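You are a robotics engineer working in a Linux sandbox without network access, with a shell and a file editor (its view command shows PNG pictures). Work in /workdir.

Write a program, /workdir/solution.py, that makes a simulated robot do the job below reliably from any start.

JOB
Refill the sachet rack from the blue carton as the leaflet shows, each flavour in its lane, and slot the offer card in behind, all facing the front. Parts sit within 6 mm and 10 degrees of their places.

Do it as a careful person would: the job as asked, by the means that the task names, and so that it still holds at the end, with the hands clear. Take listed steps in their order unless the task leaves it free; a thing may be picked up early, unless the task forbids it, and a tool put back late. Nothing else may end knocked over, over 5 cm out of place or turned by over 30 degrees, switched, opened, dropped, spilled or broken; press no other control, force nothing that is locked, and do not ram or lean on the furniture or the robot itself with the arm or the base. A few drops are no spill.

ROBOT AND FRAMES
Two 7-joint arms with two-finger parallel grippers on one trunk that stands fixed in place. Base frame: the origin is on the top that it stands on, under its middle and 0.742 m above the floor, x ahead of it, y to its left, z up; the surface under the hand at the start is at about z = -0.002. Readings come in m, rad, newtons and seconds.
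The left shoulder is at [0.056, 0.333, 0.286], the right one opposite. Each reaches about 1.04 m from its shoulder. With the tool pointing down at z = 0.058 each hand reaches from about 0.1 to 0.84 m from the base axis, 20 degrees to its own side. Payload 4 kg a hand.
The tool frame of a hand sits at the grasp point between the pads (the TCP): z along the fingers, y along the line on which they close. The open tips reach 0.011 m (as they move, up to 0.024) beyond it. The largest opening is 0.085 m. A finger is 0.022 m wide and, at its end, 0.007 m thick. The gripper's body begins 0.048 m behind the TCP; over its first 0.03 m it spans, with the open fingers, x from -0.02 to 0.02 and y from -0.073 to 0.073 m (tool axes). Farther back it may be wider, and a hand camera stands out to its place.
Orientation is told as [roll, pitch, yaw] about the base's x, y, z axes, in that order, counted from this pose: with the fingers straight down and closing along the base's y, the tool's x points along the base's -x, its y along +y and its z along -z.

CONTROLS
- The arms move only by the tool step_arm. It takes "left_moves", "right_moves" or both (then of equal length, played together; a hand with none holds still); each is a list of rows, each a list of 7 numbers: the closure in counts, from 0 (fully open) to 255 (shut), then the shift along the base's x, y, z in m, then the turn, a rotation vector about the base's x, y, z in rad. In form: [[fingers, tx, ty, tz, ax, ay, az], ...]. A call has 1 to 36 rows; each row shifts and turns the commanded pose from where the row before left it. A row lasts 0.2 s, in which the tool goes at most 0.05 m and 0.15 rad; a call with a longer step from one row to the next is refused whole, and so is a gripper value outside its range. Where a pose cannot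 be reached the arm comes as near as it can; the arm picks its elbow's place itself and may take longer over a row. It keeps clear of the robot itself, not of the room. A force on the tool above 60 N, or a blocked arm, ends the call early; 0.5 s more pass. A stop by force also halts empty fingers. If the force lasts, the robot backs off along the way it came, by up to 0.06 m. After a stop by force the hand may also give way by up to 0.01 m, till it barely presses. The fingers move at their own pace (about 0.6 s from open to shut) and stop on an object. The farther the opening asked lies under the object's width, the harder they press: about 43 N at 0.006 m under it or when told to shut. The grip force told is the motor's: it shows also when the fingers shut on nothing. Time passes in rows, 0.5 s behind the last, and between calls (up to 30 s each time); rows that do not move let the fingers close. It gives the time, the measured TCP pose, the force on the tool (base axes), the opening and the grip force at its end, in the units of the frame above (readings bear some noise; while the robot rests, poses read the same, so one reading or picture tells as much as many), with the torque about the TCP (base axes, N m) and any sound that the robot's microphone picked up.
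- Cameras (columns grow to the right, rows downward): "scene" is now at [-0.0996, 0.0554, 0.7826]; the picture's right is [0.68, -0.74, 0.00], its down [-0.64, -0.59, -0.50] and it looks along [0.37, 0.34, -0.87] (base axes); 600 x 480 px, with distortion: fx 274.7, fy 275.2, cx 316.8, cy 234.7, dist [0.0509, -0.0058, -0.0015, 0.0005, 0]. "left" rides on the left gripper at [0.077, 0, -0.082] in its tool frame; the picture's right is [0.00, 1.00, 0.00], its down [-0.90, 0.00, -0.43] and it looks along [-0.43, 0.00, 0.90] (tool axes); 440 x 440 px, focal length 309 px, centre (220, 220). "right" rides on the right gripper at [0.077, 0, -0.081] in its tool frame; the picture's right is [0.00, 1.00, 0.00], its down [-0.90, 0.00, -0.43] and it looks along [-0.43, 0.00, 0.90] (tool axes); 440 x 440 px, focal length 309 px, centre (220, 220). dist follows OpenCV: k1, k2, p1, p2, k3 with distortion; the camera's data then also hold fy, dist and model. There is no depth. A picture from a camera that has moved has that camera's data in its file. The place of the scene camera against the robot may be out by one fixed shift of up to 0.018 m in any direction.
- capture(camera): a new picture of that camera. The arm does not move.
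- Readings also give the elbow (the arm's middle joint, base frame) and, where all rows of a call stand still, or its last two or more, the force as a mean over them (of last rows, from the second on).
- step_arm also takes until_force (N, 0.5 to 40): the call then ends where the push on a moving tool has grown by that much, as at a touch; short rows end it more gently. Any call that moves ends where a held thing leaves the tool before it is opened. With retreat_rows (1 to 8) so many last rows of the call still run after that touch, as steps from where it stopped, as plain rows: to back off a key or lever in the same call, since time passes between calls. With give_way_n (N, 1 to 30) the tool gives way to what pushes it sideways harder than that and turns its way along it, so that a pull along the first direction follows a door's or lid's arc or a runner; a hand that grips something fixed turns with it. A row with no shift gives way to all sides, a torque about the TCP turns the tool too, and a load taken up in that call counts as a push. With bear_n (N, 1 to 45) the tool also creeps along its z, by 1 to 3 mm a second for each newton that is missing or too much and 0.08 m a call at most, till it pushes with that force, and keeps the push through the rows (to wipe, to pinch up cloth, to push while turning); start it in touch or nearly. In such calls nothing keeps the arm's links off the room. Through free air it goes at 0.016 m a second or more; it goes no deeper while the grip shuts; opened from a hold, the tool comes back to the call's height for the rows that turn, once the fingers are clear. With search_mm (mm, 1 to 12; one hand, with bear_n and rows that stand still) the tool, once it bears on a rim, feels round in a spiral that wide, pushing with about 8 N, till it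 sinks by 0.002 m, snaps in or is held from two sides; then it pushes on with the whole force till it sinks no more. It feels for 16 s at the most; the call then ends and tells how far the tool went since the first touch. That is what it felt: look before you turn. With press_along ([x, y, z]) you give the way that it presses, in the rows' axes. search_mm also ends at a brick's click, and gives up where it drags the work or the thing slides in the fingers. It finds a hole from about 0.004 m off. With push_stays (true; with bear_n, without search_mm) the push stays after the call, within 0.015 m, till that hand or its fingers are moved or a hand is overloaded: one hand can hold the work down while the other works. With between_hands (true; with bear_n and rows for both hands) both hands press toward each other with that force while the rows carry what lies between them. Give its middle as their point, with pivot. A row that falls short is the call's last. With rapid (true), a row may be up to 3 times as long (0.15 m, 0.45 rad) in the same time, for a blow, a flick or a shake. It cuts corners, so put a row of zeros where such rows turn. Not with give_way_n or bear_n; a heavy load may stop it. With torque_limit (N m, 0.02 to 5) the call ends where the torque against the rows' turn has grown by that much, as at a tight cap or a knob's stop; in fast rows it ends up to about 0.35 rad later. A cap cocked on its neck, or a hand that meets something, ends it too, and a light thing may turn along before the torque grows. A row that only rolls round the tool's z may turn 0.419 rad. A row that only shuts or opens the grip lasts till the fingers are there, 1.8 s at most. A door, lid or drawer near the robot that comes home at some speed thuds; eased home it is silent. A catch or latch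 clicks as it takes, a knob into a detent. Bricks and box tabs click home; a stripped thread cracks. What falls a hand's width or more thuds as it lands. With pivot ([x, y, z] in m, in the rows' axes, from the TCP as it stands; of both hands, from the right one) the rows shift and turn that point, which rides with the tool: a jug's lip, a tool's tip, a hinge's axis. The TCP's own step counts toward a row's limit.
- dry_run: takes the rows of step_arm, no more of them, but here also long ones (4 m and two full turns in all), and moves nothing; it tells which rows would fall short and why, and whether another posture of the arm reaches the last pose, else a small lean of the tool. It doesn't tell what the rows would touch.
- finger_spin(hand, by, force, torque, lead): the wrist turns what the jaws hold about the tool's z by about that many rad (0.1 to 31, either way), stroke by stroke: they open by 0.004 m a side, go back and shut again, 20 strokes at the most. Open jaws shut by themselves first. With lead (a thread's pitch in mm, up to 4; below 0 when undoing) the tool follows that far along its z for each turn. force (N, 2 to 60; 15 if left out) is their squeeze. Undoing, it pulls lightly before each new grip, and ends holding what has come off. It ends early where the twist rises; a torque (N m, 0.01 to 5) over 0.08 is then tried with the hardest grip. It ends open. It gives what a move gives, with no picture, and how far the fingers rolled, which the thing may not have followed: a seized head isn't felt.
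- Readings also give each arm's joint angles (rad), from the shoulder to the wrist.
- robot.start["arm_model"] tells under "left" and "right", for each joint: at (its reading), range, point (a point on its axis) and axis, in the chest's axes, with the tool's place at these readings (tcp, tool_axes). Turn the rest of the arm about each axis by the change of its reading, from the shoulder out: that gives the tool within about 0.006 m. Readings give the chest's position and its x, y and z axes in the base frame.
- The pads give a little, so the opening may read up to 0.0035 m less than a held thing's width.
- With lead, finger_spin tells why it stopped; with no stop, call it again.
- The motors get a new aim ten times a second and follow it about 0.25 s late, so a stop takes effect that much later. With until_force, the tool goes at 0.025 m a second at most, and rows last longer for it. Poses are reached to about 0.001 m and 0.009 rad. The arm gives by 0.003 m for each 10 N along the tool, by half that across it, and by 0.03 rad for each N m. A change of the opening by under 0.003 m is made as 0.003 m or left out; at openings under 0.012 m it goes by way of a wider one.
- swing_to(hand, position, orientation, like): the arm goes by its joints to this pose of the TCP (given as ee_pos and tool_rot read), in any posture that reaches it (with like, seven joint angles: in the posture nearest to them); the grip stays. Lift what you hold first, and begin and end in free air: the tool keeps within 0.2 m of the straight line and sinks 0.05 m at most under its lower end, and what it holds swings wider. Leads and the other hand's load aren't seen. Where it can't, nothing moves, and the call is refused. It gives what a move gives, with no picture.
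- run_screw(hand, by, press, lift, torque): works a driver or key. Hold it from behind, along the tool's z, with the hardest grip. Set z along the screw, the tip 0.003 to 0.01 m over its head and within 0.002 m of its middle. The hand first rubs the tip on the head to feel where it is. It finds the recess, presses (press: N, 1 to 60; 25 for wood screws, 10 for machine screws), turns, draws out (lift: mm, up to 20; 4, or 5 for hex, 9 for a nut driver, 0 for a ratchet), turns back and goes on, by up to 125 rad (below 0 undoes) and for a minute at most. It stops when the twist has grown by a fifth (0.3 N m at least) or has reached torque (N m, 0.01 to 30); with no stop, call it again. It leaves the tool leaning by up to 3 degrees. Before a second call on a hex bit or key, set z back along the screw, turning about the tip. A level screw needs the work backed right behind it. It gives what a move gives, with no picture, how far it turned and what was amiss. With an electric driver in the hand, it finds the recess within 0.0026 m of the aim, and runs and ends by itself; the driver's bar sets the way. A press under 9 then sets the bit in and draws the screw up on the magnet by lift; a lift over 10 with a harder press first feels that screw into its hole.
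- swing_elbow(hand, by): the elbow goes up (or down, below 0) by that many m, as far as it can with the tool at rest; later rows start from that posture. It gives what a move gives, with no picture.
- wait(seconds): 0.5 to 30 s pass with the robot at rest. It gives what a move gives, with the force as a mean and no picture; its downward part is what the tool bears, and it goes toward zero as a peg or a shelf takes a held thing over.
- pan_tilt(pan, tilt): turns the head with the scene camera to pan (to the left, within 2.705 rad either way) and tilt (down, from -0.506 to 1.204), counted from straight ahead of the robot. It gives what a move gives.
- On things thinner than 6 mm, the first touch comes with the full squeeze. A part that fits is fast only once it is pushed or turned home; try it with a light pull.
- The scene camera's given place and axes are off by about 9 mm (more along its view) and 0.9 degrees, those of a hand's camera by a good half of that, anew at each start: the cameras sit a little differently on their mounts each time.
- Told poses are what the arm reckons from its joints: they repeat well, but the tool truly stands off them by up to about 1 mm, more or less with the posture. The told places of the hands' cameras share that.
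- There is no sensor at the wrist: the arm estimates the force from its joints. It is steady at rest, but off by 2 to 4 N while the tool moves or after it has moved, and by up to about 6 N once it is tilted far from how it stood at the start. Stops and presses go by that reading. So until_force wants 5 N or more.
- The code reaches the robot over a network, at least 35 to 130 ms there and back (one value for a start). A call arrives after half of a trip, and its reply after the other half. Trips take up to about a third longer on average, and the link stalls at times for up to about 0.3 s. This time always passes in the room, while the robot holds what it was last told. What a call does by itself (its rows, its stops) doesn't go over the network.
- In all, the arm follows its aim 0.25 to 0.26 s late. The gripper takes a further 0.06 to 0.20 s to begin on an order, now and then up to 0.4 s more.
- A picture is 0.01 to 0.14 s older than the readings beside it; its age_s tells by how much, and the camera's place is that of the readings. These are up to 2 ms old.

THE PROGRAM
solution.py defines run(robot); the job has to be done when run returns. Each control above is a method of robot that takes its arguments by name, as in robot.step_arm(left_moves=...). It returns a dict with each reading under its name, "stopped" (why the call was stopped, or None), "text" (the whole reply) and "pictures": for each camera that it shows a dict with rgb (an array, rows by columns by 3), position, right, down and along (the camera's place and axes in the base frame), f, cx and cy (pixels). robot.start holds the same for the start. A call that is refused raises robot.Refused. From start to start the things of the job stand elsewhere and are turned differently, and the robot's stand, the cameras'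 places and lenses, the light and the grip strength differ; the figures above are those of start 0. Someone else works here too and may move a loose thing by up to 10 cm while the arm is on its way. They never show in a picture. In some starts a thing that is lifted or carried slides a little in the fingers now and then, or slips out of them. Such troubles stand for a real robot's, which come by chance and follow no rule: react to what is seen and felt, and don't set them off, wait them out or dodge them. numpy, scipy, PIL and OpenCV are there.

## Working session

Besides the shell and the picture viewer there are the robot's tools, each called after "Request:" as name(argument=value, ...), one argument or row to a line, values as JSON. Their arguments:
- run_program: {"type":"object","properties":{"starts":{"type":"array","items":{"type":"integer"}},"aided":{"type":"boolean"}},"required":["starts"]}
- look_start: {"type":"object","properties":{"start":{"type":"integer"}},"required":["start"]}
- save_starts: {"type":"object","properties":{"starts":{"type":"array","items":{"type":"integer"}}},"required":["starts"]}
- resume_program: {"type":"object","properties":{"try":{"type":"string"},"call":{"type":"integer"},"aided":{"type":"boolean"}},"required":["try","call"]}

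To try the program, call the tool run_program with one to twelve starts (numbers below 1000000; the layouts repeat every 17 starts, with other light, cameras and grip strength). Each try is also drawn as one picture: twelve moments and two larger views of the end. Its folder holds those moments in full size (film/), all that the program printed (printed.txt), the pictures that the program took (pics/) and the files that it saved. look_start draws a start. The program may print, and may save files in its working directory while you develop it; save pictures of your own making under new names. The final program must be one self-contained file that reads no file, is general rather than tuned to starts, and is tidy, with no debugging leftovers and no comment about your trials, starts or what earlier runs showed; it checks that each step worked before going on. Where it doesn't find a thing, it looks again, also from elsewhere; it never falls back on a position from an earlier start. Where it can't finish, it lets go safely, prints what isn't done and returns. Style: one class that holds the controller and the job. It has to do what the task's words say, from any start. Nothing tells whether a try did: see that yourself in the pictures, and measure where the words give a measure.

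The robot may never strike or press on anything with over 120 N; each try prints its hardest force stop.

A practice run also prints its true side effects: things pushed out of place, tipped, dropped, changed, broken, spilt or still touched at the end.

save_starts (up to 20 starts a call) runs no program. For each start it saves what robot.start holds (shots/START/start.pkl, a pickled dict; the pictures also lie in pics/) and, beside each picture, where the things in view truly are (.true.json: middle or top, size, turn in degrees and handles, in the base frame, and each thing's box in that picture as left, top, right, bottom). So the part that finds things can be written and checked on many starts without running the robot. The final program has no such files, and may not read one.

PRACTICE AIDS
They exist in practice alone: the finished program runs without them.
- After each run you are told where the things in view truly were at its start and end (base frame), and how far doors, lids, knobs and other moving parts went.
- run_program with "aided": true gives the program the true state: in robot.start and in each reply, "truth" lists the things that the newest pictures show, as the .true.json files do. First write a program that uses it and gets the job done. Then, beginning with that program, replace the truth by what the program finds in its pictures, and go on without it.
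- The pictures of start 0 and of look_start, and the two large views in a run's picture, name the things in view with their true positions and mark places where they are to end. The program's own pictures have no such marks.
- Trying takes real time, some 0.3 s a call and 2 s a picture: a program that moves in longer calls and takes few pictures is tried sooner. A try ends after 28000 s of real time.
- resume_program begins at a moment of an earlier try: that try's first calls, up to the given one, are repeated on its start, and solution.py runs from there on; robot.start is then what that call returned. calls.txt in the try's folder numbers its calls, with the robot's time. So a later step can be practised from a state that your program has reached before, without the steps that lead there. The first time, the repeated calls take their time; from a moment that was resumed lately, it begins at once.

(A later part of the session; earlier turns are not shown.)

```bash
cd /workdir && ls && ls src && wc -l src/*
```

```text
an4.py
e1.py
e2.py
e3.py
e4.py
explib.py
fitgeo.py
geo.py
mont.py
ortho.py
ortho2.py
pics
prof.py
runs
shots
solution.py
src
start0
t1.py
v
x.npy
1_head.py
2_vision.py
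3_ctrl.py
4_look.py
6_job.py
  195 src/1_head.py
  175 src/2_vision.py
  133 src/3_ctrl.py
  188 src/4_look.py
   64 src/6_job.py
  755 total
```

```bash
cd /workdir && cat src/1_head.py src/2_vision.py
```

```text
"""Refill the sachet rack from the blue carton and slot the offer card in behind.

The leaflet asks for the back row, the middle row, the front row and then the card.
Poses are 4 x 4 matrices in the base frame and lengths are in metres. Seen from its
front, a thing's own x runs to the right, its y to the back and its z up. The rack, the
carton and the card holder have their origin on the counter; sachets and the card in
their middle.
"""
from itertools import permutations, product
from types import SimpleNamespace

import cv2
import numpy as np
from numpy.linalg import inv, norm
from scipy.optimize import least_squares
from scipy.spatial.transform import Rotation


# ---------------------------------------------------------------- geometry

def shift(x=0.0, y=0.0, z=0.0):
    pose = np.eye(4)
    pose[:3, 3] = x, y, z
    return pose


def turn(x=0.0, y=0.0, z=0.0):
    pose = np.eye(4)
    pose[:3, :3] = cv2.Rodrigues(np.array([x, y, z], float))[0]
    return pose


def nudge(six):
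    return shift(*six[:3]) @ turn(*six[3:])


def apply(pose, points):
    return np.asarray(points) @ pose[:3, :3].T + pose[:3, 3]


def turn_between(start, end):
    return Rotation.from_matrix(end[:3, :3] @ start[:3, :3].T).as_rotvec()


def at_height(pose, z):
    return shift(z=z - pose[2, 3]) @ pose


def unit(vectors):
    return vectors / (norm(vectors, axis=-1, keepdims=True) + 1e-12)


def wrap(angle):
    return (angle + np.pi) % (2 * np.pi) - np.pi


def grid(*axes):
    return np.stack(np.meshgrid(*axes, indexing="ij"), -1).reshape(-1, len(axes))


def span(half, count):
    return np.linspace(-half, half, count)


def box(x, y, z):
    """A box as its low and high corner; a single number stands for minus to plus it."""
    return np.array([(-v, v) if np.isscalar(v) else sorted(v) for v in (x, y, z)]).T


def grown(corners, margin):
    return corners + np.array([[-1], [1]]) * margin


def crossing(eye, points, pose, corners):
    """Where the rays from eye (0) to points (1) enter a box; infinite where they miss."""
    to_box = inv(pose)
    start = apply(to_box, eye)
    hits = (corners[:, None] - start) / (apply(to_box, points) - start + 1e-12)
    enter, leave = hits.min(0).max(1), hits.max(0).min(1)
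    return np.where((enter < leave) & (leave > 0), enter, np.inf)


def edge_points(start, end, normal_a, normal_b):
    """Samples of the edge between two faces: rows of point, tangent and both normals."""
    start, end = np.array(start, float), np.array(end, float)
    count = max(2, int(norm(end - start) / 0.006))
    along = (np.arange(count)[:, None] + 0.8) / (count + 0.6)
    rest = np.r_[unit(end - start), normal_a, normal_b]
    return np.c_[start + along * (end - start), np.tile(rest, (count, 1))]


def box_edges(corners, foot=True):
    (x0, y0, z0), (x1, y1, z1) = corners
    ring = [(x0, y0), (x1, y0), (x1, y1), (x0, y1), (x0, y0)]
    sides = [(0, -1, 0), (1, 0, 0), (0, 1, 0), (-1, 0, 0)]
    edges = []
    for i, side in enumerate(sides):
        edges.append(edge_points((*ring[i], z1), (*ring[i + 1], z1), side, (0, 0, 1)))
        edges.append(edge_points((*ring[i], z0), (*ring[i], z1), side, sides[i - 1]))
        if foot:
            edges.append(edge_points((*ring[i], z0), (*ring[i + 1], z0), side, (0, 0, -1)))
    return np.vstack(edges)


def stair_edges(half_width, profile):
    """The outer edges of a (y, z) profile, listed from the front foot over the top."""
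    edges = []
    for a, b in zip(profile, profile[1:] + profile[:1]):
        normal = unit(np.array([0, a[1] - b[1], b[0] - a[0]]))
        for x in (-half_width, half_width):
            edges.append(edge_points((x, *a), (x, *b), (np.sign(x), 0, 0), normal))
    for y, z in profile[:2] + profile[-2:]:
        edges.append(edge_points((-half_width, y, z), (half_width, y, z),
                                 (0, np.sign(y), 0), (0, 0, 1 if z else -1)))
    return np.vstack(edges)


# ---------------------------------------------------------------- the things

SACHET = box(0.038, 0.0085, 0.0615)
CARD = box(0.09, 0.0015, 0.1)
CARTON = box(0.09, 0.122, (0, 0.062))
HOLDER = box(0.1, 0.035, (0, 0.03))
CARD_SLOT = box(0.095, (0.068, 0.08), (0.07, 0.116))
STEPS = [(-0.0835, 0.03), (-0.035, 0.05), (0.011, 0.07)]
RACK_PROFILE = [(-0.0835, 0), (-0.0835, 0.03), (-0.035, 0.03), (-0.035, 0.05),
                (0.011, 0.05), (0.011, 0.07), (0.0835, 0.07), (0.0835, 0)]
LANES = (-0.087, 0.0, 0.087)
ROWS = {"back": (0.034, 0.07), "middle": (-0.012, 0.05), "front": (-0.058, 0.03)}
POCKET_DEPTH = 0.052
POCKETS = {(row, lane): shift(x, y, floor + SACHET[1, 2])
           for row, (y, floor) in ROWS.items() for lane, x in enumerate(LANES)}
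CARTON_SLOTS = [shift(x, y, 0.004 + SACHET[1, 2]) for x in (0.043, -0.043) for y in span(0.1, 6)]
CARD_IN_HOLDER = shift(z=0.006 + CARD[1, 2])
CARD_IN_RACK = shift(0, 0.074, 0.07 + CARD[1, 2])
HUES = {"lime": 82, "corn": 22, "sea salt": 210, "plum": 332}

# "ink" weighs red, green and blue so that the thing stands out from what is behind it.
MODELS = {
    "rack": SimpleNamespace(
        solids=[box(0.135, (y, 0.0835), (0, z)) for y, z in STEPS] + [CARD_SLOT],
        edges=np.vstack([stair_edges(0.135, RACK_PROFILE), box_edges(CARD_SLOT, foot=False)]),
        ink=(-0.5, -0.3, -0.2), outline=(0.135, 0.0835, 0.05)),
    "carton": SimpleNamespace(
        solids=[CARTON], edges=box_edges(CARTON),
        ink=(-1.2, 0.0, 0.3), outline=(0.09, 0.122, 0.06)),
    "holder": SimpleNamespace(
        solids=[HOLDER], edges=box_edges(HOLDER),
        ink=(1.0, 0.0, -1.0), outline=(0.1, 0.035, 0.03)),
    "card": SimpleNamespace(solids=[CARD], edges=box_edges(CARD), ink=None),
}

# ---------------------------------------------------------------- the robot

DOWN = np.diag([-1.0, 1.0, -1.0, 1.0])
HALF_TURN = turn(z=np.pi)
UPPER_ARM, FOREARM, WRIST_TO_TCP = 0.421, 0.314, 0.31
REACH = (0.25, 0.727)
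WRIST_BEND, WRIST_ROLL = 1.95, 3.2
ROWS_PER_CALL, ROW_TURN = 36, 0.13
FULLY_OPEN = 0.0852
JAWS_CLEAR, JAWS_ON_SACHET, JAWS_OFF_SACHET = 0.029, 0.0095, 0.025
GRIP_DEPTH = 0.042
TOUCH_FORCE = 7.0


def fingertip(width):
    """How far the fingertips reach beyond the TCP at this opening."""
    return np.sqrt(0.0571 ** 2 - (width / 2 - 0.005) ** 2) - 0.0325


def hand_boxes(width):
    """The fingers, their links and the gripper's body, in the tool frame."""
    tip, half = fingertip(width), width / 2
    boxes = [box(0.02, 0.045 + width / 3, (-0.08, -0.048))]
    for side in (-1, 1):
        for x, out, low, high in ((0.011, 0.0075, 0.038, 0.0), (0.014, 0.014, 0.038, 0.02),
                                  (0.02, 0.024, 0.052, 0.038), (0.02, 0.033, 0.075, 0.052)):
            boxes.append(box(x, (side * half, side * (half + out)), (tip - low, tip - high)))
    return boxes


def top_grip(corners, lean):
    """The tool's pose in a flat thing's frame when it pinches the top edge."""
    return shift(z=corners[1, 2] - GRIP_DEPTH) @ turn(y=lean) @ DOWN @ shift(z=-fingertip(0))


def tilt_and_spin(pose):
    """A tool orientation as a spin about the vertical, followed by a tilt."""
    axis = np.cross([0, 0, -1], pose[:3, 2])
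    tilt = unit(axis) * np.arctan2(norm(axis), -pose[2, 2])
    level = turn(*-tilt) @ pose @ DOWN
    return tilt, np.arctan2(level[1, 0], level[0, 0])


# ---------------------------------------------------------------- pictures

def balanced(rgb):
    """The picture scaled so that the pale counter comes out neutral and near 1."""
    rgb = np.asarray(rgb, np.float32)
    pixels = rgb[::4, ::4].reshape(-1, 3) + 1
    floor = pixels.min(1)
    pale = pixels[(floor >= np.percentile(floor, 78)) & (floor <= np.percentile(floor, 97))]
    return cv2.GaussianBlur(rgb / np.median(pale, axis=0), (0, 0), 0.6)


def hsv(rgb):
    rgb = np.asarray(rgb, np.float32)
    return np.moveaxis(cv2.cvtColor(rgb.reshape(-1, 1, 3), cv2.COLOR_RGB2HSV).reshape(rgb.shape), -1, 0)


def hue_gap(hue, other):
    return abs((hue - other + 180) % 360 - 180)


def has_flavour(rgb, flavour):
    hue, saturation, value = hsv(rgb)
    return (hue_gap(hue, HUES[flavour]) < 24) & (saturation > 0.22) & (value > 0.15)


def looks_like(rgb, name):
    hue, saturation, value = hsv(cv2.GaussianBlur(rgb, (0, 0), 1.0))
    if name == "rack":
        return (value < 0.62) & (saturation * value < 0.1)
    if name == "carton":
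        return (saturation > 0.3) & (hue_gap(hue, 150) > 40)
    return (hue_gap(hue, 34) < 24) & (saturation > 0.25) & (value > 0.25)


def project(view, points, camera=None):
    """Pixel columns and rows of points; far outside the picture for those behind it."""
    camera = view.camera if camera is None else camera
    local = (np.asarray(points) - camera[:3, 3]) @ camera[:3, :3]
    flat = local[..., :2] / np.maximum(local[..., 2:], 1e-3)
    r2 = np.minimum((flat ** 2).sum(-1, keepdims=True), 4)
    return flat * (1 + view.dist[0] * r2 + view.dist[1] * r2 ** 2) * view.focal + view.centre


def in_frame(view, pixels, border=4):
    return ((pixels >= border) & (pixels < np.array(view.rgb.shape[1::-1]) - border)).all(-1)


def sample(image, pixels):
    """The image's values at an array of (column, row) positions."""
    flat = np.clip(pixels, -1e4, 1e4).astype(np.float32).reshape(-1, 2)
    padded = np.resize(flat, (len(flat) // 512 + 1, 512, 2))
    values = cv2.remap(image, padded, None, cv2.INTER_LINEAR)
    return values.reshape(-1, *image.shape[2:])[:len(flat)].reshape(pixels.shape[:-1] + image.shape[2:])


def in_sight(view, points, solids):
    """Which points lie in the picture with no solid and no part of the hand before them."""
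    seen = in_frame(view, project(view, points))
    for pose, corners in [*solids, *view.hand]:
        seen &= crossing(view.camera[:3, 3], points, pose, corners) >= 1
    return seen


def outline(view, model, pose, others):
    """The model's visible outline: own points, their pixels and the inward normals there."""
    eye = view.camera[:3, 3]
    points, tangents, normals_a, normals_b = np.split(model.edges, 4, axis=1)
    to_eye = apply(inv(pose), eye) - points
    sees_a, sees_b = (to_eye * normals_a).sum(1) > 0, (to_eye * normals_b).sum(1) > 0
    world = apply(pose, points)
    own = np.min([crossing(eye, world, pose, grown(s, -4e-4)) for s in model.solids], axis=0)
    keep = (sees_a | sees_b) & (own >= 1) if model.ink is None else (sees_a != sees_b) & np.isinf(own)
    keep &= in_sight(view, world, others)
    points, pixels = points[keep], project(view, world[keep])
    along = unit(project(view, apply(pose, points + 1e-3 * tangents[keep])) - pixels)
    across = along[:, ::-1] * (-1, 1)
    inside = project(view, apply(pose, points - 1e-3 * (normals_a + normals_b)[keep])) - pixels
    return points, pixels, across * np.sign((across * inside).sum(1, keepdims=True))


def match_edges(view, model, pose, others, reach):
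    """For each outline point, the picture's strongest fitting edge within reach pixels."""
    points, pixels, across = outline(view, model, pose, others)
    steps = np.arange(-reach - 1.5, reach + 1.51, 0.5)
    spots = pixels[:, None] + steps[:, None] * across[:, None]
    along = (across[:, ::-1] * (-1, 1))[:, None]
    colours = np.mean([sample(view.rgb, spots + k * along) for k in (-2, -1, 0, 1, 2)], axis=0)
    change = colours[:, 4:] + colours[:, 3:-1] - colours[:, 1:-3] - colours[:, :-4]
    strength = norm(change, axis=2) * 0.7 if model.ink is None else change @ model.ink
    peak = strength.argmax(1)
    inner = np.clip(peak, 1, strength.shape[1] - 2)
    before, best, after = (strength[np.arange(len(inner)), inner + k] for k in (-1, 0, 1))
    offset = steps[2:-2][inner] + 0.25 * (before - after) / np.minimum(before - 2 * best + after, -1e-6)
    return SimpleNamespace(points=points, pixels=pixels + offset[:, None] * across, across=across,
                           found=(peak == inner) & (best > 0.13))


def misfit(view, matches, pose, camera=None):
    """How many pixels each outline point lies off its matched edge."""
    return ((project(view, apply(pose, matches.points), camera) - matches.pixels) * matches.across).sum(1)


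def best_offset(view, model, pose, others, offsets):
    """Of the pose's nudges in offsets, the one that lays the outline best on edges."""
    points, _, across = outline(view, model, pose, others)
    if not len(points):
        return pose
    smooth = cv2.GaussianBlur(view.rgb, (0, 0), 0.8)
    dx, dy = cv2.Sobel(smooth, cv2.CV_32F, 1, 0), cv2.Sobel(smooth, cv2.CV_32F, 0, 1)
    turned = np.einsum("kij,nj->kni", Rotation.from_rotvec(offsets[:, 3:]).as_matrix(), points)
    pixels = project(view, apply(pose, turned + offsets[:, None, :3]))
    sectors = np.round(np.arctan2(across[:, 1], across[:, 0]) * 8 / np.pi) % 16
    score = np.zeros(len(offsets))
    for sector in np.unique(sectors):
        change = dx * float(np.cos(sector * np.pi / 8)) + dy * float(np.sin(sector * np.pi / 8))
        strength = norm(change, axis=2) * 0.7 if model.ink is None else change @ np.float32(model.ink)
        strength = cv2.GaussianBlur(np.clip(strength, 0, 0.8), (0, 0), 1.5)
        score += sample(strength, pixels[:, sectors == sector]).sum(1)
    return pose @ nudge(offsets[score.argmax()])


def fit_pose(views, model, pose, others, freedom, reaches=(5, 3, 2)):
    """The pose laid on the pictures' edges; freedom is how far each of its six parts may be off."""
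    freedom = np.array(freedom, float)
    amount = np.zeros(6)
    for reach in reaches:
        matched = [match_edges(view, model, pose @ nudge(amount * freedom), others, reach) for view in views]

        def residuals(trial):
            moved = pose @ nudge(trial * freedom)
            return np.concatenate([trial] + [misfit(v, m, moved)[m.found] for v, m in zip(views, matched)])

        amount = least_squares(residuals, amount, loss="soft_l1", f_scale=reach / 6, max_nfev=12).x
    return pose @ nudge(amount * freedom)


def support(view, model, pose, others):
    """The share of the outline that lies on edges, and how many points hold its weaker direction."""
    matches = match_edges(view, model, pose, others, 2.5)
    good = matches.found & (abs(misfit(view, matches, pose)) < 1.3)
    normals = matches.across[good]
    return good.sum() / max(len(good), 20), np.linalg.eigvalsh(normals.T @ normals)[0]


def likely_poses(view, name, counter, shoulder, count=3):
    """Rough poses within the arm's reach where a patch has the thing's colour and footprint."""
    cell = 0.008
    half_x, half_y, height = MODELS[name].outline
    ticks = np.arange(-0.85, 0.85, cell)
    ground = grid(ticks + shoulder[0], ticks + shoulder[1], [counter + height])
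    patch = sample(looks_like(view.rgb, name).astype(np.float32), project(view, ground)) - 0.5
    plan = (patch * in_sight(view, ground, [])).reshape(len(ticks), -1).astype(np.float32)
    yaws = np.radians(np.arange(0, 180, 6))
    scores = []
    for yaw in yaws:
        local = abs(apply(turn(z=-yaw), grid(span(25 * cell, 51), span(25 * cell, 51), [0])))
        beyond = np.maximum(local[:, 0] - half_x, local[:, 1] - half_y)
        inside, rim = beyond < 0, (beyond > 0.008) & (beyond < 0.035)
        scores.append(cv2.filter2D(plan, -1, (inside / inside.sum() - rim / rim.sum()).reshape(51, 51)))
    best, best_yaw = np.max(scores, axis=0).ravel(), yaws[np.argmax(scores, axis=0).ravel()]
    poses = []
    while len(poses) < count and best.max() > 0.35:
        spot = ground[best.argmax()]
        poses.append(shift(spot[0], spot[1], counter) @ turn(z=best_yaw[best.argmax()]))
        best[norm(ground - spot, axis=1) < 0.05] = 0
    return poses


def face_points(side, xs, zs):
    """Points on a sachet's front (side -1) or back (side 1), which bulge like a pillow."""
    points = grid(xs, [0.0], zs)
    points[:, 1] = side * SACHET[1, 1] * np.prod(1 - (points / SACHET[1])[:, ::2] ** 4, axis=1)
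    return points
```

```bash
cd /workdir && cat src/3_ctrl.py src/4_look.py src/6_job.py
```

```text
class RackFiller:
    """Drives the arms and does the job. A step that cannot be done raises RuntimeError."""

    def __init__(self, robot):
        self.robot = robot
        self.reading = robot.start
        self.aim = {hand: self.tool(hand) for hand in ("left", "right")}
        self.jaws = {"left": FULLY_OPEN, "right": FULLY_OPEN}
        self.shoulder = {}
        for hand, arm in robot.start["arm_model"].items():
            self.shoulder[hand] = np.add(robot.start["chest position"], [*arm["point"][0][:2], arm["point"][1][2]])
        self.mount = np.eye(4)      # the left camera's true place, from its told one
        self.counter = 0.0
        self.things = {}            # name: pose
        self.lanes = ()             # the flavours from left to right
        self.stock = {}             # carton slot: (flavour, pose in the carton)
        self.filled = {}            # pocket: flavour
        self.held = None            # (the thing's pose in the tool frame, its box)
        self.card_done = False

    # ------------------------------------------------------------ moving

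    def tool(self, hand="left"):
        pose = shift(*self.reading[f"{hand}_ee_pos"])
        pose[:3, :3] = Rotation.from_euler("xyz", self.reading[f"{hand}_tool_rot"]).as_matrix()
        return pose @ DOWN

    def posture(self, pose, hand="left"):
        """Shoulder-to-wrist distance, wrist bend and wrist roll with the elbow up."""
        to_wrist = pose[:3, 3] - WRIST_TO_TCP * pose[:3, 2] - self.shoulder[hand]
        distance, line = norm(to_wrist), unit(to_wrist)
        along = min((UPPER_ARM ** 2 - FOREARM ** 2 + distance ** 2) / (2 * distance), UPPER_ARM)
        elbow = along * line + np.sqrt(UPPER_ARM ** 2 - along ** 2) * unit([0, 0, 1] - line[2] * line)
        forearm = unit(to_wrist - elbow)
        hinge = np.cross(forearm, pose[:3, 2])
        return (distance, np.arccos(np.clip(forearm @ pose[:3, 2], -1, 1)),
                np.arctan2(-hinge @ pose[:3, 0], -hinge @ pose[:3, 1]))

    def reach_margin(self, pose, hand="left"):
        """How far inside the arm's range a tool pose lies."""
        distance, bend, _ = self.posture(pose, hand)
        return min(distance - REACH[0], REACH[1] - distance, 0.1 * (WRIST_BEND - bend))

    def path(self, goals, hand, step):
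        """Poses through the goals, a row apart, with the wrist rolling the way it has room for."""
        poses = [self.aim[hand]]
        roll = self.reading[f"{hand}_joint angles"][6]
        for goal in goals:
            start = poses[-1]
            (tilt, spin), (end_tilt, end_spin) = tilt_and_spin(start), tilt_and_spin(goal)
            way, short = goal[:3, 3] - start[:3, 3], wrap(end_spin - spin)
            options = []
            for sweep in (short, short - np.copysign(2 * np.pi, short)):
                count = int(max(norm(way) / step, (abs(sweep) + norm(end_tilt - tilt)) / ROW_TURN)) + 1
                leg = [shift(*start[:3, 3] + t * way) @ turn(*tilt + t * (end_tilt - tilt))
                       @ turn(z=spin + t * sweep) @ DOWN for t in np.arange(1, count + 1) / count]
                end_roll = np.unwrap([roll] + [self.posture(pose, hand)[2] for pose in leg])[-1]
                options.append((max(abs(end_roll) - WRIST_ROLL, 0) + 0.04 * abs(sweep), end_roll, leg))
            _, roll, leg = min(options, key=lambda option: option[0])
            poses += leg
        return poses

    def rows(self, poses, hand):
        counts = int(round(255 * (1 - self.jaws[hand] / FULLY_OPEN)))
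        return [[counts, *(b[:3, 3] - a[:3, 3]).tolist(), *turn_between(a, b).tolist()]
                for a, b in zip(poses, poses[1:])]

    def can_follow(self, *goals, hand="left"):
        poses = self.path(goals, hand, 0.04)
        stride = len(poses) // (ROWS_PER_CALL - len(goals)) + 1
        kept = [pose for i, pose in enumerate(poses)
                if i % stride == 0 or any(np.allclose(pose, goal, atol=1e-6) for goal in goals)]
        try:
            reply = self.robot.dry_run(**{f"{hand}_moves": self.rows(kept, hand)})
        except self.robot.Refused:
            return False
        return "every row is in reach" in reply["text"]

    def move(self, *goals, hand="left", step=0.04, **options):
        """Move through the goals; tells whether the tool got to the last one."""
        poses = self.path(goals, hand, step)
        poses.append(poses[-1])
        for first in range(0, len(poses) - 1, ROWS_PER_CALL):
            part = poses[first:first + ROWS_PER_CALL + 1]
            self.reading = self.robot.step_arm(**{f"{hand}_moves": self.rows(part, hand)}, **options)
            here = self.tool(hand)
            twist = turn_between(here, part[-1])
            on_course = norm(twist) < 0.025 and "measured" not in (self.reading["stopped"] or "")
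            # The wrist sticks a little, so its aim is mostly the pose asked and not the pose read.
            self.aim[hand] = here.copy()
            self.aim[hand][:3, :3] = turn(*twist * (0.75 if on_course else 0))[:3, :3] @ here[:3, :3]
            if self.reading["stopped"] or not on_course or norm(here[:3, 3] - part[-1][:3, 3]) > 0.006:
                return False
        return True

    def must_move(self, *goals, **options):
        if not self.move(*goals, **options):
            raise RuntimeError(f"the arm was held up ({self.reading['stopped'] or 'out of reach'})")

    def set_jaws(self, width, hand="left"):
        self.jaws[hand] = width
        self.reading = self.robot.step_arm(**{f"{hand}_moves": self.rows([self.aim[hand]] * 3, hand)})

    def grips(self, hand="left"):
        """Whether something keeps the jaws from closing to the opening asked."""
        return (self.reading[f"{hand}_grasp_force"] > 1.5
                and self.reading[f"{hand}_gripper_width"] > max(self.jaws[hand], 0.0012))

    def rise(self, height):
        """Straight up to a height over the counter, drawing in where the arm is at full stretch."""
        if self.aim["left"][2, 3] < self.counter + height - 0.002:
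            self.move(self.drawn_in(at_height(self.aim["left"], self.counter + height)))

    def drawn_in(self, pose):
        inward = unit((self.shoulder["left"] - pose[:3, 3]) * (1, 1, 0))
        for _ in range(30):
            if self.posture(pose)[0] < REACH[1]:
                break
            pose = shift(*0.01 * inward) @ pose
        return pose

    def travel(self, goal):
        """Take the empty left hand to a pose, over everything that stands on the counter."""
        level = self.counter + 0.25
        ends = [self.drawn_in(at_height(pose, max(pose[2, 3], level))) for pose in (self.aim["left"], goal)]
        return self.move(*ends, goal)

    def park_right_arm(self):
        """Draw the right hand up and back towards its shoulder, out of the left arm's way."""
        outward = unit((self.tool("right")[:3, 3] - self.shoulder["right"]) * (1, 1, 0))
        self.right_rest = at_height(shift(*self.shoulder["right"] + 0.29 * outward) @ DOWN, 0.42)
        self.move(at_height(self.aim["right"], 0.42), self.right_rest, hand="right")

    # ------------------------------------------------------------ looking

    def look(self, camera="left"):
        picture = self.robot.capture(camera=camera)["pictures"][camera]
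        told = shift(*picture["position"])
        told[:3, :3] = np.column_stack([picture[axis] for axis in ("right", "down", "along")])
        hand = []
        if camera == "left":
            hand = [(self.tool(), grown(part, 0.004)) for part in hand_boxes(self.reading["left_gripper_width"])]
            if self.held:
                hand.append((self.tool() @ self.held[0], grown(self.held[1], 0.003)))
        return SimpleNamespace(
            rgb=balanced(picture["rgb"]), told=told, camera=told @ self.mount if camera == "left" else told,
            focal=np.array([picture["f"], picture.get("fy", picture["f"])]), hand=hand,
            centre=np.array([picture["cx"], picture["cy"]]) - 0.5, dist=picture.get("dist", (0, 0)))

    def look_from(self, thing, place, spin=0.0, roll=0.0):
        """A picture with the TCP at a place in a thing's frame, swung about the thing into reach."""
        pose = thing @ shift(*place) @ turn(x=roll) @ turn(z=spin) @ DOWN
        pivot = shift(*apply(thing, [0, 0, 0.1]))
        inward = np.cross(unit((pivot[:3, 3] - self.shoulder["left"]) * (1, 1, 0)), [0, 0, 1])
        for _ in range(20):
            if self.posture(pose)[0] < REACH[1] - 0.01:
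                break
            pose = pivot @ turn(*0.03 * inward) @ inv(pivot) @ pose
        self.travel(pose)
        return self.look()

    def sachets(self):
        """Flavour and pose of each sachet known to stand in the carton or the rack."""
        return ([(flavour, self.things["carton"] @ pose) for flavour, pose in self.stock.values()]
                + [(flavour, self.things["rack"] @ POCKETS[pocket]) for pocket, flavour in self.filled.items()])

    def solids(self, but=None):
        """Pose and box of all that is known to block the view."""
        return ([(pose, solid) for name, pose in self.things.items() if name != but for solid in MODELS[name].solids]
                + [(pose, SACHET) for _, pose in self.sachets()])

    def cover(self, name, pose):
        """What may hide the outline of a thing at this pose, including what stands in it."""
        if name == "carton" and not self.stock:
            return self.solids(but=name) + [(pose @ slot, SACHET) for slot in CARTON_SLOTS]
        if name == "holder" and "card" not in self.things:
            return self.solids(but=name) + [(pose @ CARD_IN_HOLDER, grown(CARD, 0.003))]
        known, self.things = self.things, {**self.things, name: pose}
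        solids, self.things = self.solids(but=name), known
        return solids

    def snap(self, view, name, guess):
        """A rough pose laid on one picture's edges, with the share of its outline found there."""
        model, pose = MODELS[name], guess
        for reach, swing, rise in ((0.03, 0.16, [0]), (0.009, 0.04, span(0.016, 5))):
            offsets = grid(span(reach, 11), span(reach, 11), rise, [0], [0], span(swing, 9 if len(rise) == 1 else 5))
            pose = best_offset(view, model, pose, self.cover(name, pose), offsets)
        others = self.cover(name, pose)
        pose = fit_pose([view], model, pose, others, (0.01, 0.01, 0.01, 0.004, 0.004, 0.05))
        share, weaker = support(view, model, pose, others)
        level = shift(*pose[:3, 3]) @ turn(z=np.arctan2(pose[1, 0], pose[0, 0]))
        return level, share if weaker > 3 else 0.0

    def spot(self, view, name):
        """Search a picture for a thing and note its pose if it is there."""
        guesses = likely_poses(view, name, self.counter, self.shoulder["left"])
        if name == "rack":
            guesses += [guess @ HALF_TURN for guess in guesses]
        pose, share = max((self.snap(view, name, guess) for guess in guesses),
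                          key=lambda found: found[1], default=(None, 0.0))
        if share > 0.6:
            self.things[name] = at_height(pose, self.counter)
        return share > 0.6

    def search_views(self):
        """The head camera's picture, then the hand's from a fan of places round its shoulder."""
        yield self.look("scene")
        for radius, bearing in product((0.42, 0.27), np.radians([20, -10, 50, -40, 80, -65])):
            place = self.shoulder["left"] + radius * np.array([np.cos(bearing), np.sin(bearing), 0])
            self.travel(at_height(shift(*place), 0.42) @ turn(z=bearing + np.pi) @ turn(y=0.35) @ DOWN)
            yield self.look()

    def find(self, name):
        """Find a thing and make sure of it in a picture from right above it."""
        for view in self.search_views():
            if self.spot(view, name):
                pose = self.roomy_way_round(self.things[name])
                if self.spot(self.look_from(pose, (0, 0, 0.3)), name):
                    return
        raise RuntimeError(f"the {name} is nowhere to be seen")

    def roomy_way_round(self, pose):
        """Of a pose and its reverse, the one over which the wrist is nearer the middle of its roll."""
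        return min(pose, pose @ HALF_TURN, key=lambda way: abs(self.posture(at_height(way, 0.25) @ DOWN)[2]))

    def survey(self):
        """Find carton and rack, calibrate the hand camera on them and read labels and sachets."""
        self.find("rack")
        self.find("carton")
        rack, carton = self.things["rack"], self.roomy_way_round(self.things["carton"])
        self.things["carton"] = carton
        carton_views = [self.look_from(carton, *vantage) for vantage in (
            ((0, 0.13, 0.25), 0, -0.5), ((0, 0.03, 0.24), 0, -0.15), ((0, -0.03, 0.24), 0, 0.15),
            ((0, -0.13, 0.25), 0, 0.5), ((0, -0.05, 0.28), np.pi / 2))]
        rack_views = [self.look_from(rack, *vantage) for vantage in (
            ((-0.04, -0.09, 0.25), np.pi / 2, 0.2), ((0, 0, 0.27),), ((0, 0.05, 0.26), -np.pi / 2),
            ((0.03, 0, 0.27), -2.6))]
        self.calibrate([("carton", view) for view in carton_views] + [("rack", view) for view in rack_views])
        self.read_lanes(rack_views[0])
        self.read_stock(carton_views)

    def calibrate(self, shots):
        """Solve for the camera's mounting, the counter's height and the poses in (name, view) shots."""
        seen = [self.snap(view, name, self.things[name]) for name, view in shots]
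        starts = [pose for pose, share in seen if share > 0.5]
        views = [shot for shot, (_, share) in zip(shots, seen) if share > 0.5]
        if len(views) < 0.7 * len(shots):
            raise RuntimeError("the carton and the rack do not show clearly")
        scale = np.r_[[0.006] * 3, [0.012] * 3, 0.01, [0.02, 0.02, 0.05] * 2]

        def unpack(amount):
            values = amount * scale
            return nudge(values[:6]), {name: self.things[name] @ shift(x, y, values[6]) @ turn(z=yaw)
                                       for name, (x, y, yaw) in zip(("rack", "carton"), values[7:].reshape(2, 3))}

        def residuals(amount):
            mount, poses = unpack(amount)
            return np.concatenate([amount] + [misfit(view, matches, poses[name], view.told @ mount)[matches.found]
                                              for (name, view), matches in zip(views, matched)])

        solution = np.zeros(len(scale))
        for reach, tolerance in ((3, 3.0), (3, 0.5), (2, 0.3)):
            matched = [match_edges(view, MODELS[name], pose, self.cover(name, pose), reach)
                       for (name, view), pose in zip(views, starts)]
            solution = least_squares(residuals, solution, loss="soft_l1", f_scale=tolerance, max_nfev=25).x
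            self.mount, poses = unpack(solution)
            starts = [poses[name] for name, _ in views]
            for _, view in shots:
                view.camera = view.told @ self.mount
        self.things.update(poses)
        self.counter = poses["rack"][2, 3]

    def read_lanes(self, view):
        """The lanes' flavours, from the labels on the rack's front."""
        labels = [sample(view.rgb, project(view, apply(
            self.things["rack"], grid(x + span(0.033, 12), [STEPS[0][0]], [0.008, 0.015, 0.022])))) for x in LANES]
        shares = {order: [has_flavour(label, flavour).mean() for label, flavour in zip(labels, order)]
                  for order in permutations(HUES, len(LANES))}
        self.lanes = max(shares, key=lambda order: sum(shares[order]))
        if min(shares[self.lanes]) < 0.25:
            raise RuntimeError("the lane labels cannot be read")

    def face_colours(self, views, pose, side, heights, others):
        """The colours that the views show of one face of a sachet."""
        points = apply(pose, face_points(side, span(0.022, 12), heights))
        colours = [np.empty((0, 3))]
        for view in views:
            if side * unit(view.camera[:3, 3] - points.mean(0)) @ pose[:3, 1] > 0.12:
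                colours.append(sample(view.rgb, project(view, points))[in_sight(view, points, others)])
        return np.vstack(colours)

    def read_stock(self, views):
        """Each sachet's flavour, by its plain top band, and its front, by the cracker printed there."""
        carton = self.things["carton"]
        self.stock = {}
        for index, slot in enumerate(CARTON_SLOTS):
            others = [(carton @ other, box(0.04, 0.005, 0.063)) for other in CARTON_SLOTS if other is not slot]
            bands = [self.face_colours(views, carton @ slot, side, (0.049, 0.052, 0.055), others) for side in (-1, 1)]
            shares = {flavour: min(has_flavour(band, flavour).mean() if len(band) else 0 for band in bands)
                      for flavour in HUES}
            flavour = max(shares, key=shares.get)
            if shares[flavour] < 0.6:
                continue
            printed = []
            for side, band in zip((-1, 1), bands):
                middle = self.face_colours(views, carton @ slot, side, np.linspace(0.008, 0.03, 8), others)
                printed.append(np.mean(norm(unit(middle) - unit(np.median(band, axis=0)), axis=1)))
            self.log("slot", index, flavour, np.round(sorted(shares.values())[-2:], 2), np.round(printed, 3), np.round(np.median(hsv(np.vstack(bands)), axis=1), 2))  # DEV
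            self.stock[index] = (flavour, slot if printed[0] > printed[1] else slot @ HALF_TURN)

    def track(self, name):
        """Refresh a thing's pose from where the hand is; False if it is no longer there."""
        view, model = self.look(), MODELS[name]
        others = self.solids(but=name)
        pose = fit_pose([view], model, self.things[name], others, (0.001, 0.001, 0, 0, 0, 0.003))
        share, weaker = support(view, model, pose, others)
        self.log("track", name, round(share, 2), round(weaker, 1), np.round(apply(inv(self.things[name]), pose[:3, 3]) * 1e3, 1), self.check(name, pose))  # DEV
        if share > 0.55:
            self.things[name] = pose
        return share > 0.55

    # ------------------------------------------------------------ the job

    def best_grip(self, corners, stations):
        """The top pinch, leaning as little as it can, with which the arm reaches all the stations."""
        def cost(lean):
            margin = min(self.reach_margin(pose @ top_grip(corners, lean)) for pose in stations)
            return abs(lean) - 30 * min(margin, 0.015)

        grips = [top_grip(corners, lean) for lean in sorted(span(0.42, 15), key=cost)]
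        for grip in grips[:8]:
            if self.can_follow(*[pose @ grip for pose in stations]):
                return grip
        raise RuntimeError("no grip reaches both the thing and its place")

    def carry_route(self, start, pocket):
        """A sachet's way from where it stands: up, to the rack's end, along its row, over its pocket."""
        rack = self.things["rack"]
        level = self.counter + 0.15 + SACHET[1, 2]
        end = np.copysign(0.175, apply(inv(rack), start[:3, 3])[0])
        return [at_height(pose, level)
                for pose in (start, rack @ shift(end, POCKETS[pocket][1, 3]), rack @ POCKETS[pocket])]

    def lower_into(self, place, depth, offsets):
        """Lower the held thing to a place in the rack; off a rim, it tries again a little aside."""
        in_tool, corners = self.held
        foot = [0, 0, corners[0, 2]]
        for x, y in offsets:
            goal = self.things["rack"] @ shift(x, y) @ place
            self.move(shift(z=depth + 0.022) @ goal @ inv(in_tool), step=0.02)
            if not self.grips():
                return False
            way = apply(goal, foot) - apply(self.tool() @ in_tool, foot) - [0, 0, 0.003]
            self.move(shift(*way) @ self.aim["left"], step=0.005, until_force=TOUCH_FORCE)
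            short = (self.tool() @ in_tool)[2, 3] - goal[2, 3]
            self.log("lower", x, y, round(short, 4), self.check_held())  # DEV
            if short < 0.021 or not self.grips():
                return True
        return False

    def let_go(self, width):
        self.set_jaws(width)
        self.held = None
        self.move(shift(z=0.06) @ self.aim["left"], step=0.02)

    def fill(self, pocket):
        flavour = self.lanes[pocket[1]]
        for _ in range(4):
            slots = [slot for slot, (kind, _) in self.stock.items() if kind == flavour]
            if not slots:
                raise RuntimeError(f"the carton has no {flavour} sachet left")
            facing = inv(self.things["rack"]) @ self.things["carton"]
            slot = min(slots, key=lambda s: round((facing @ self.stock[s][1])[1, 1], 3))
            stands = self.things["carton"] @ self.stock[slot][1]
            route = self.carry_route(stands, pocket)
            grip = self.best_grip(SACHET, [route[0], stands, *route, self.things["rack"] @ POCKETS[pocket]])
            return

    def run(self):
        self.park_right_arm()
        self.survey()


def run(robot):
    RackFiller(robot).run()
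```

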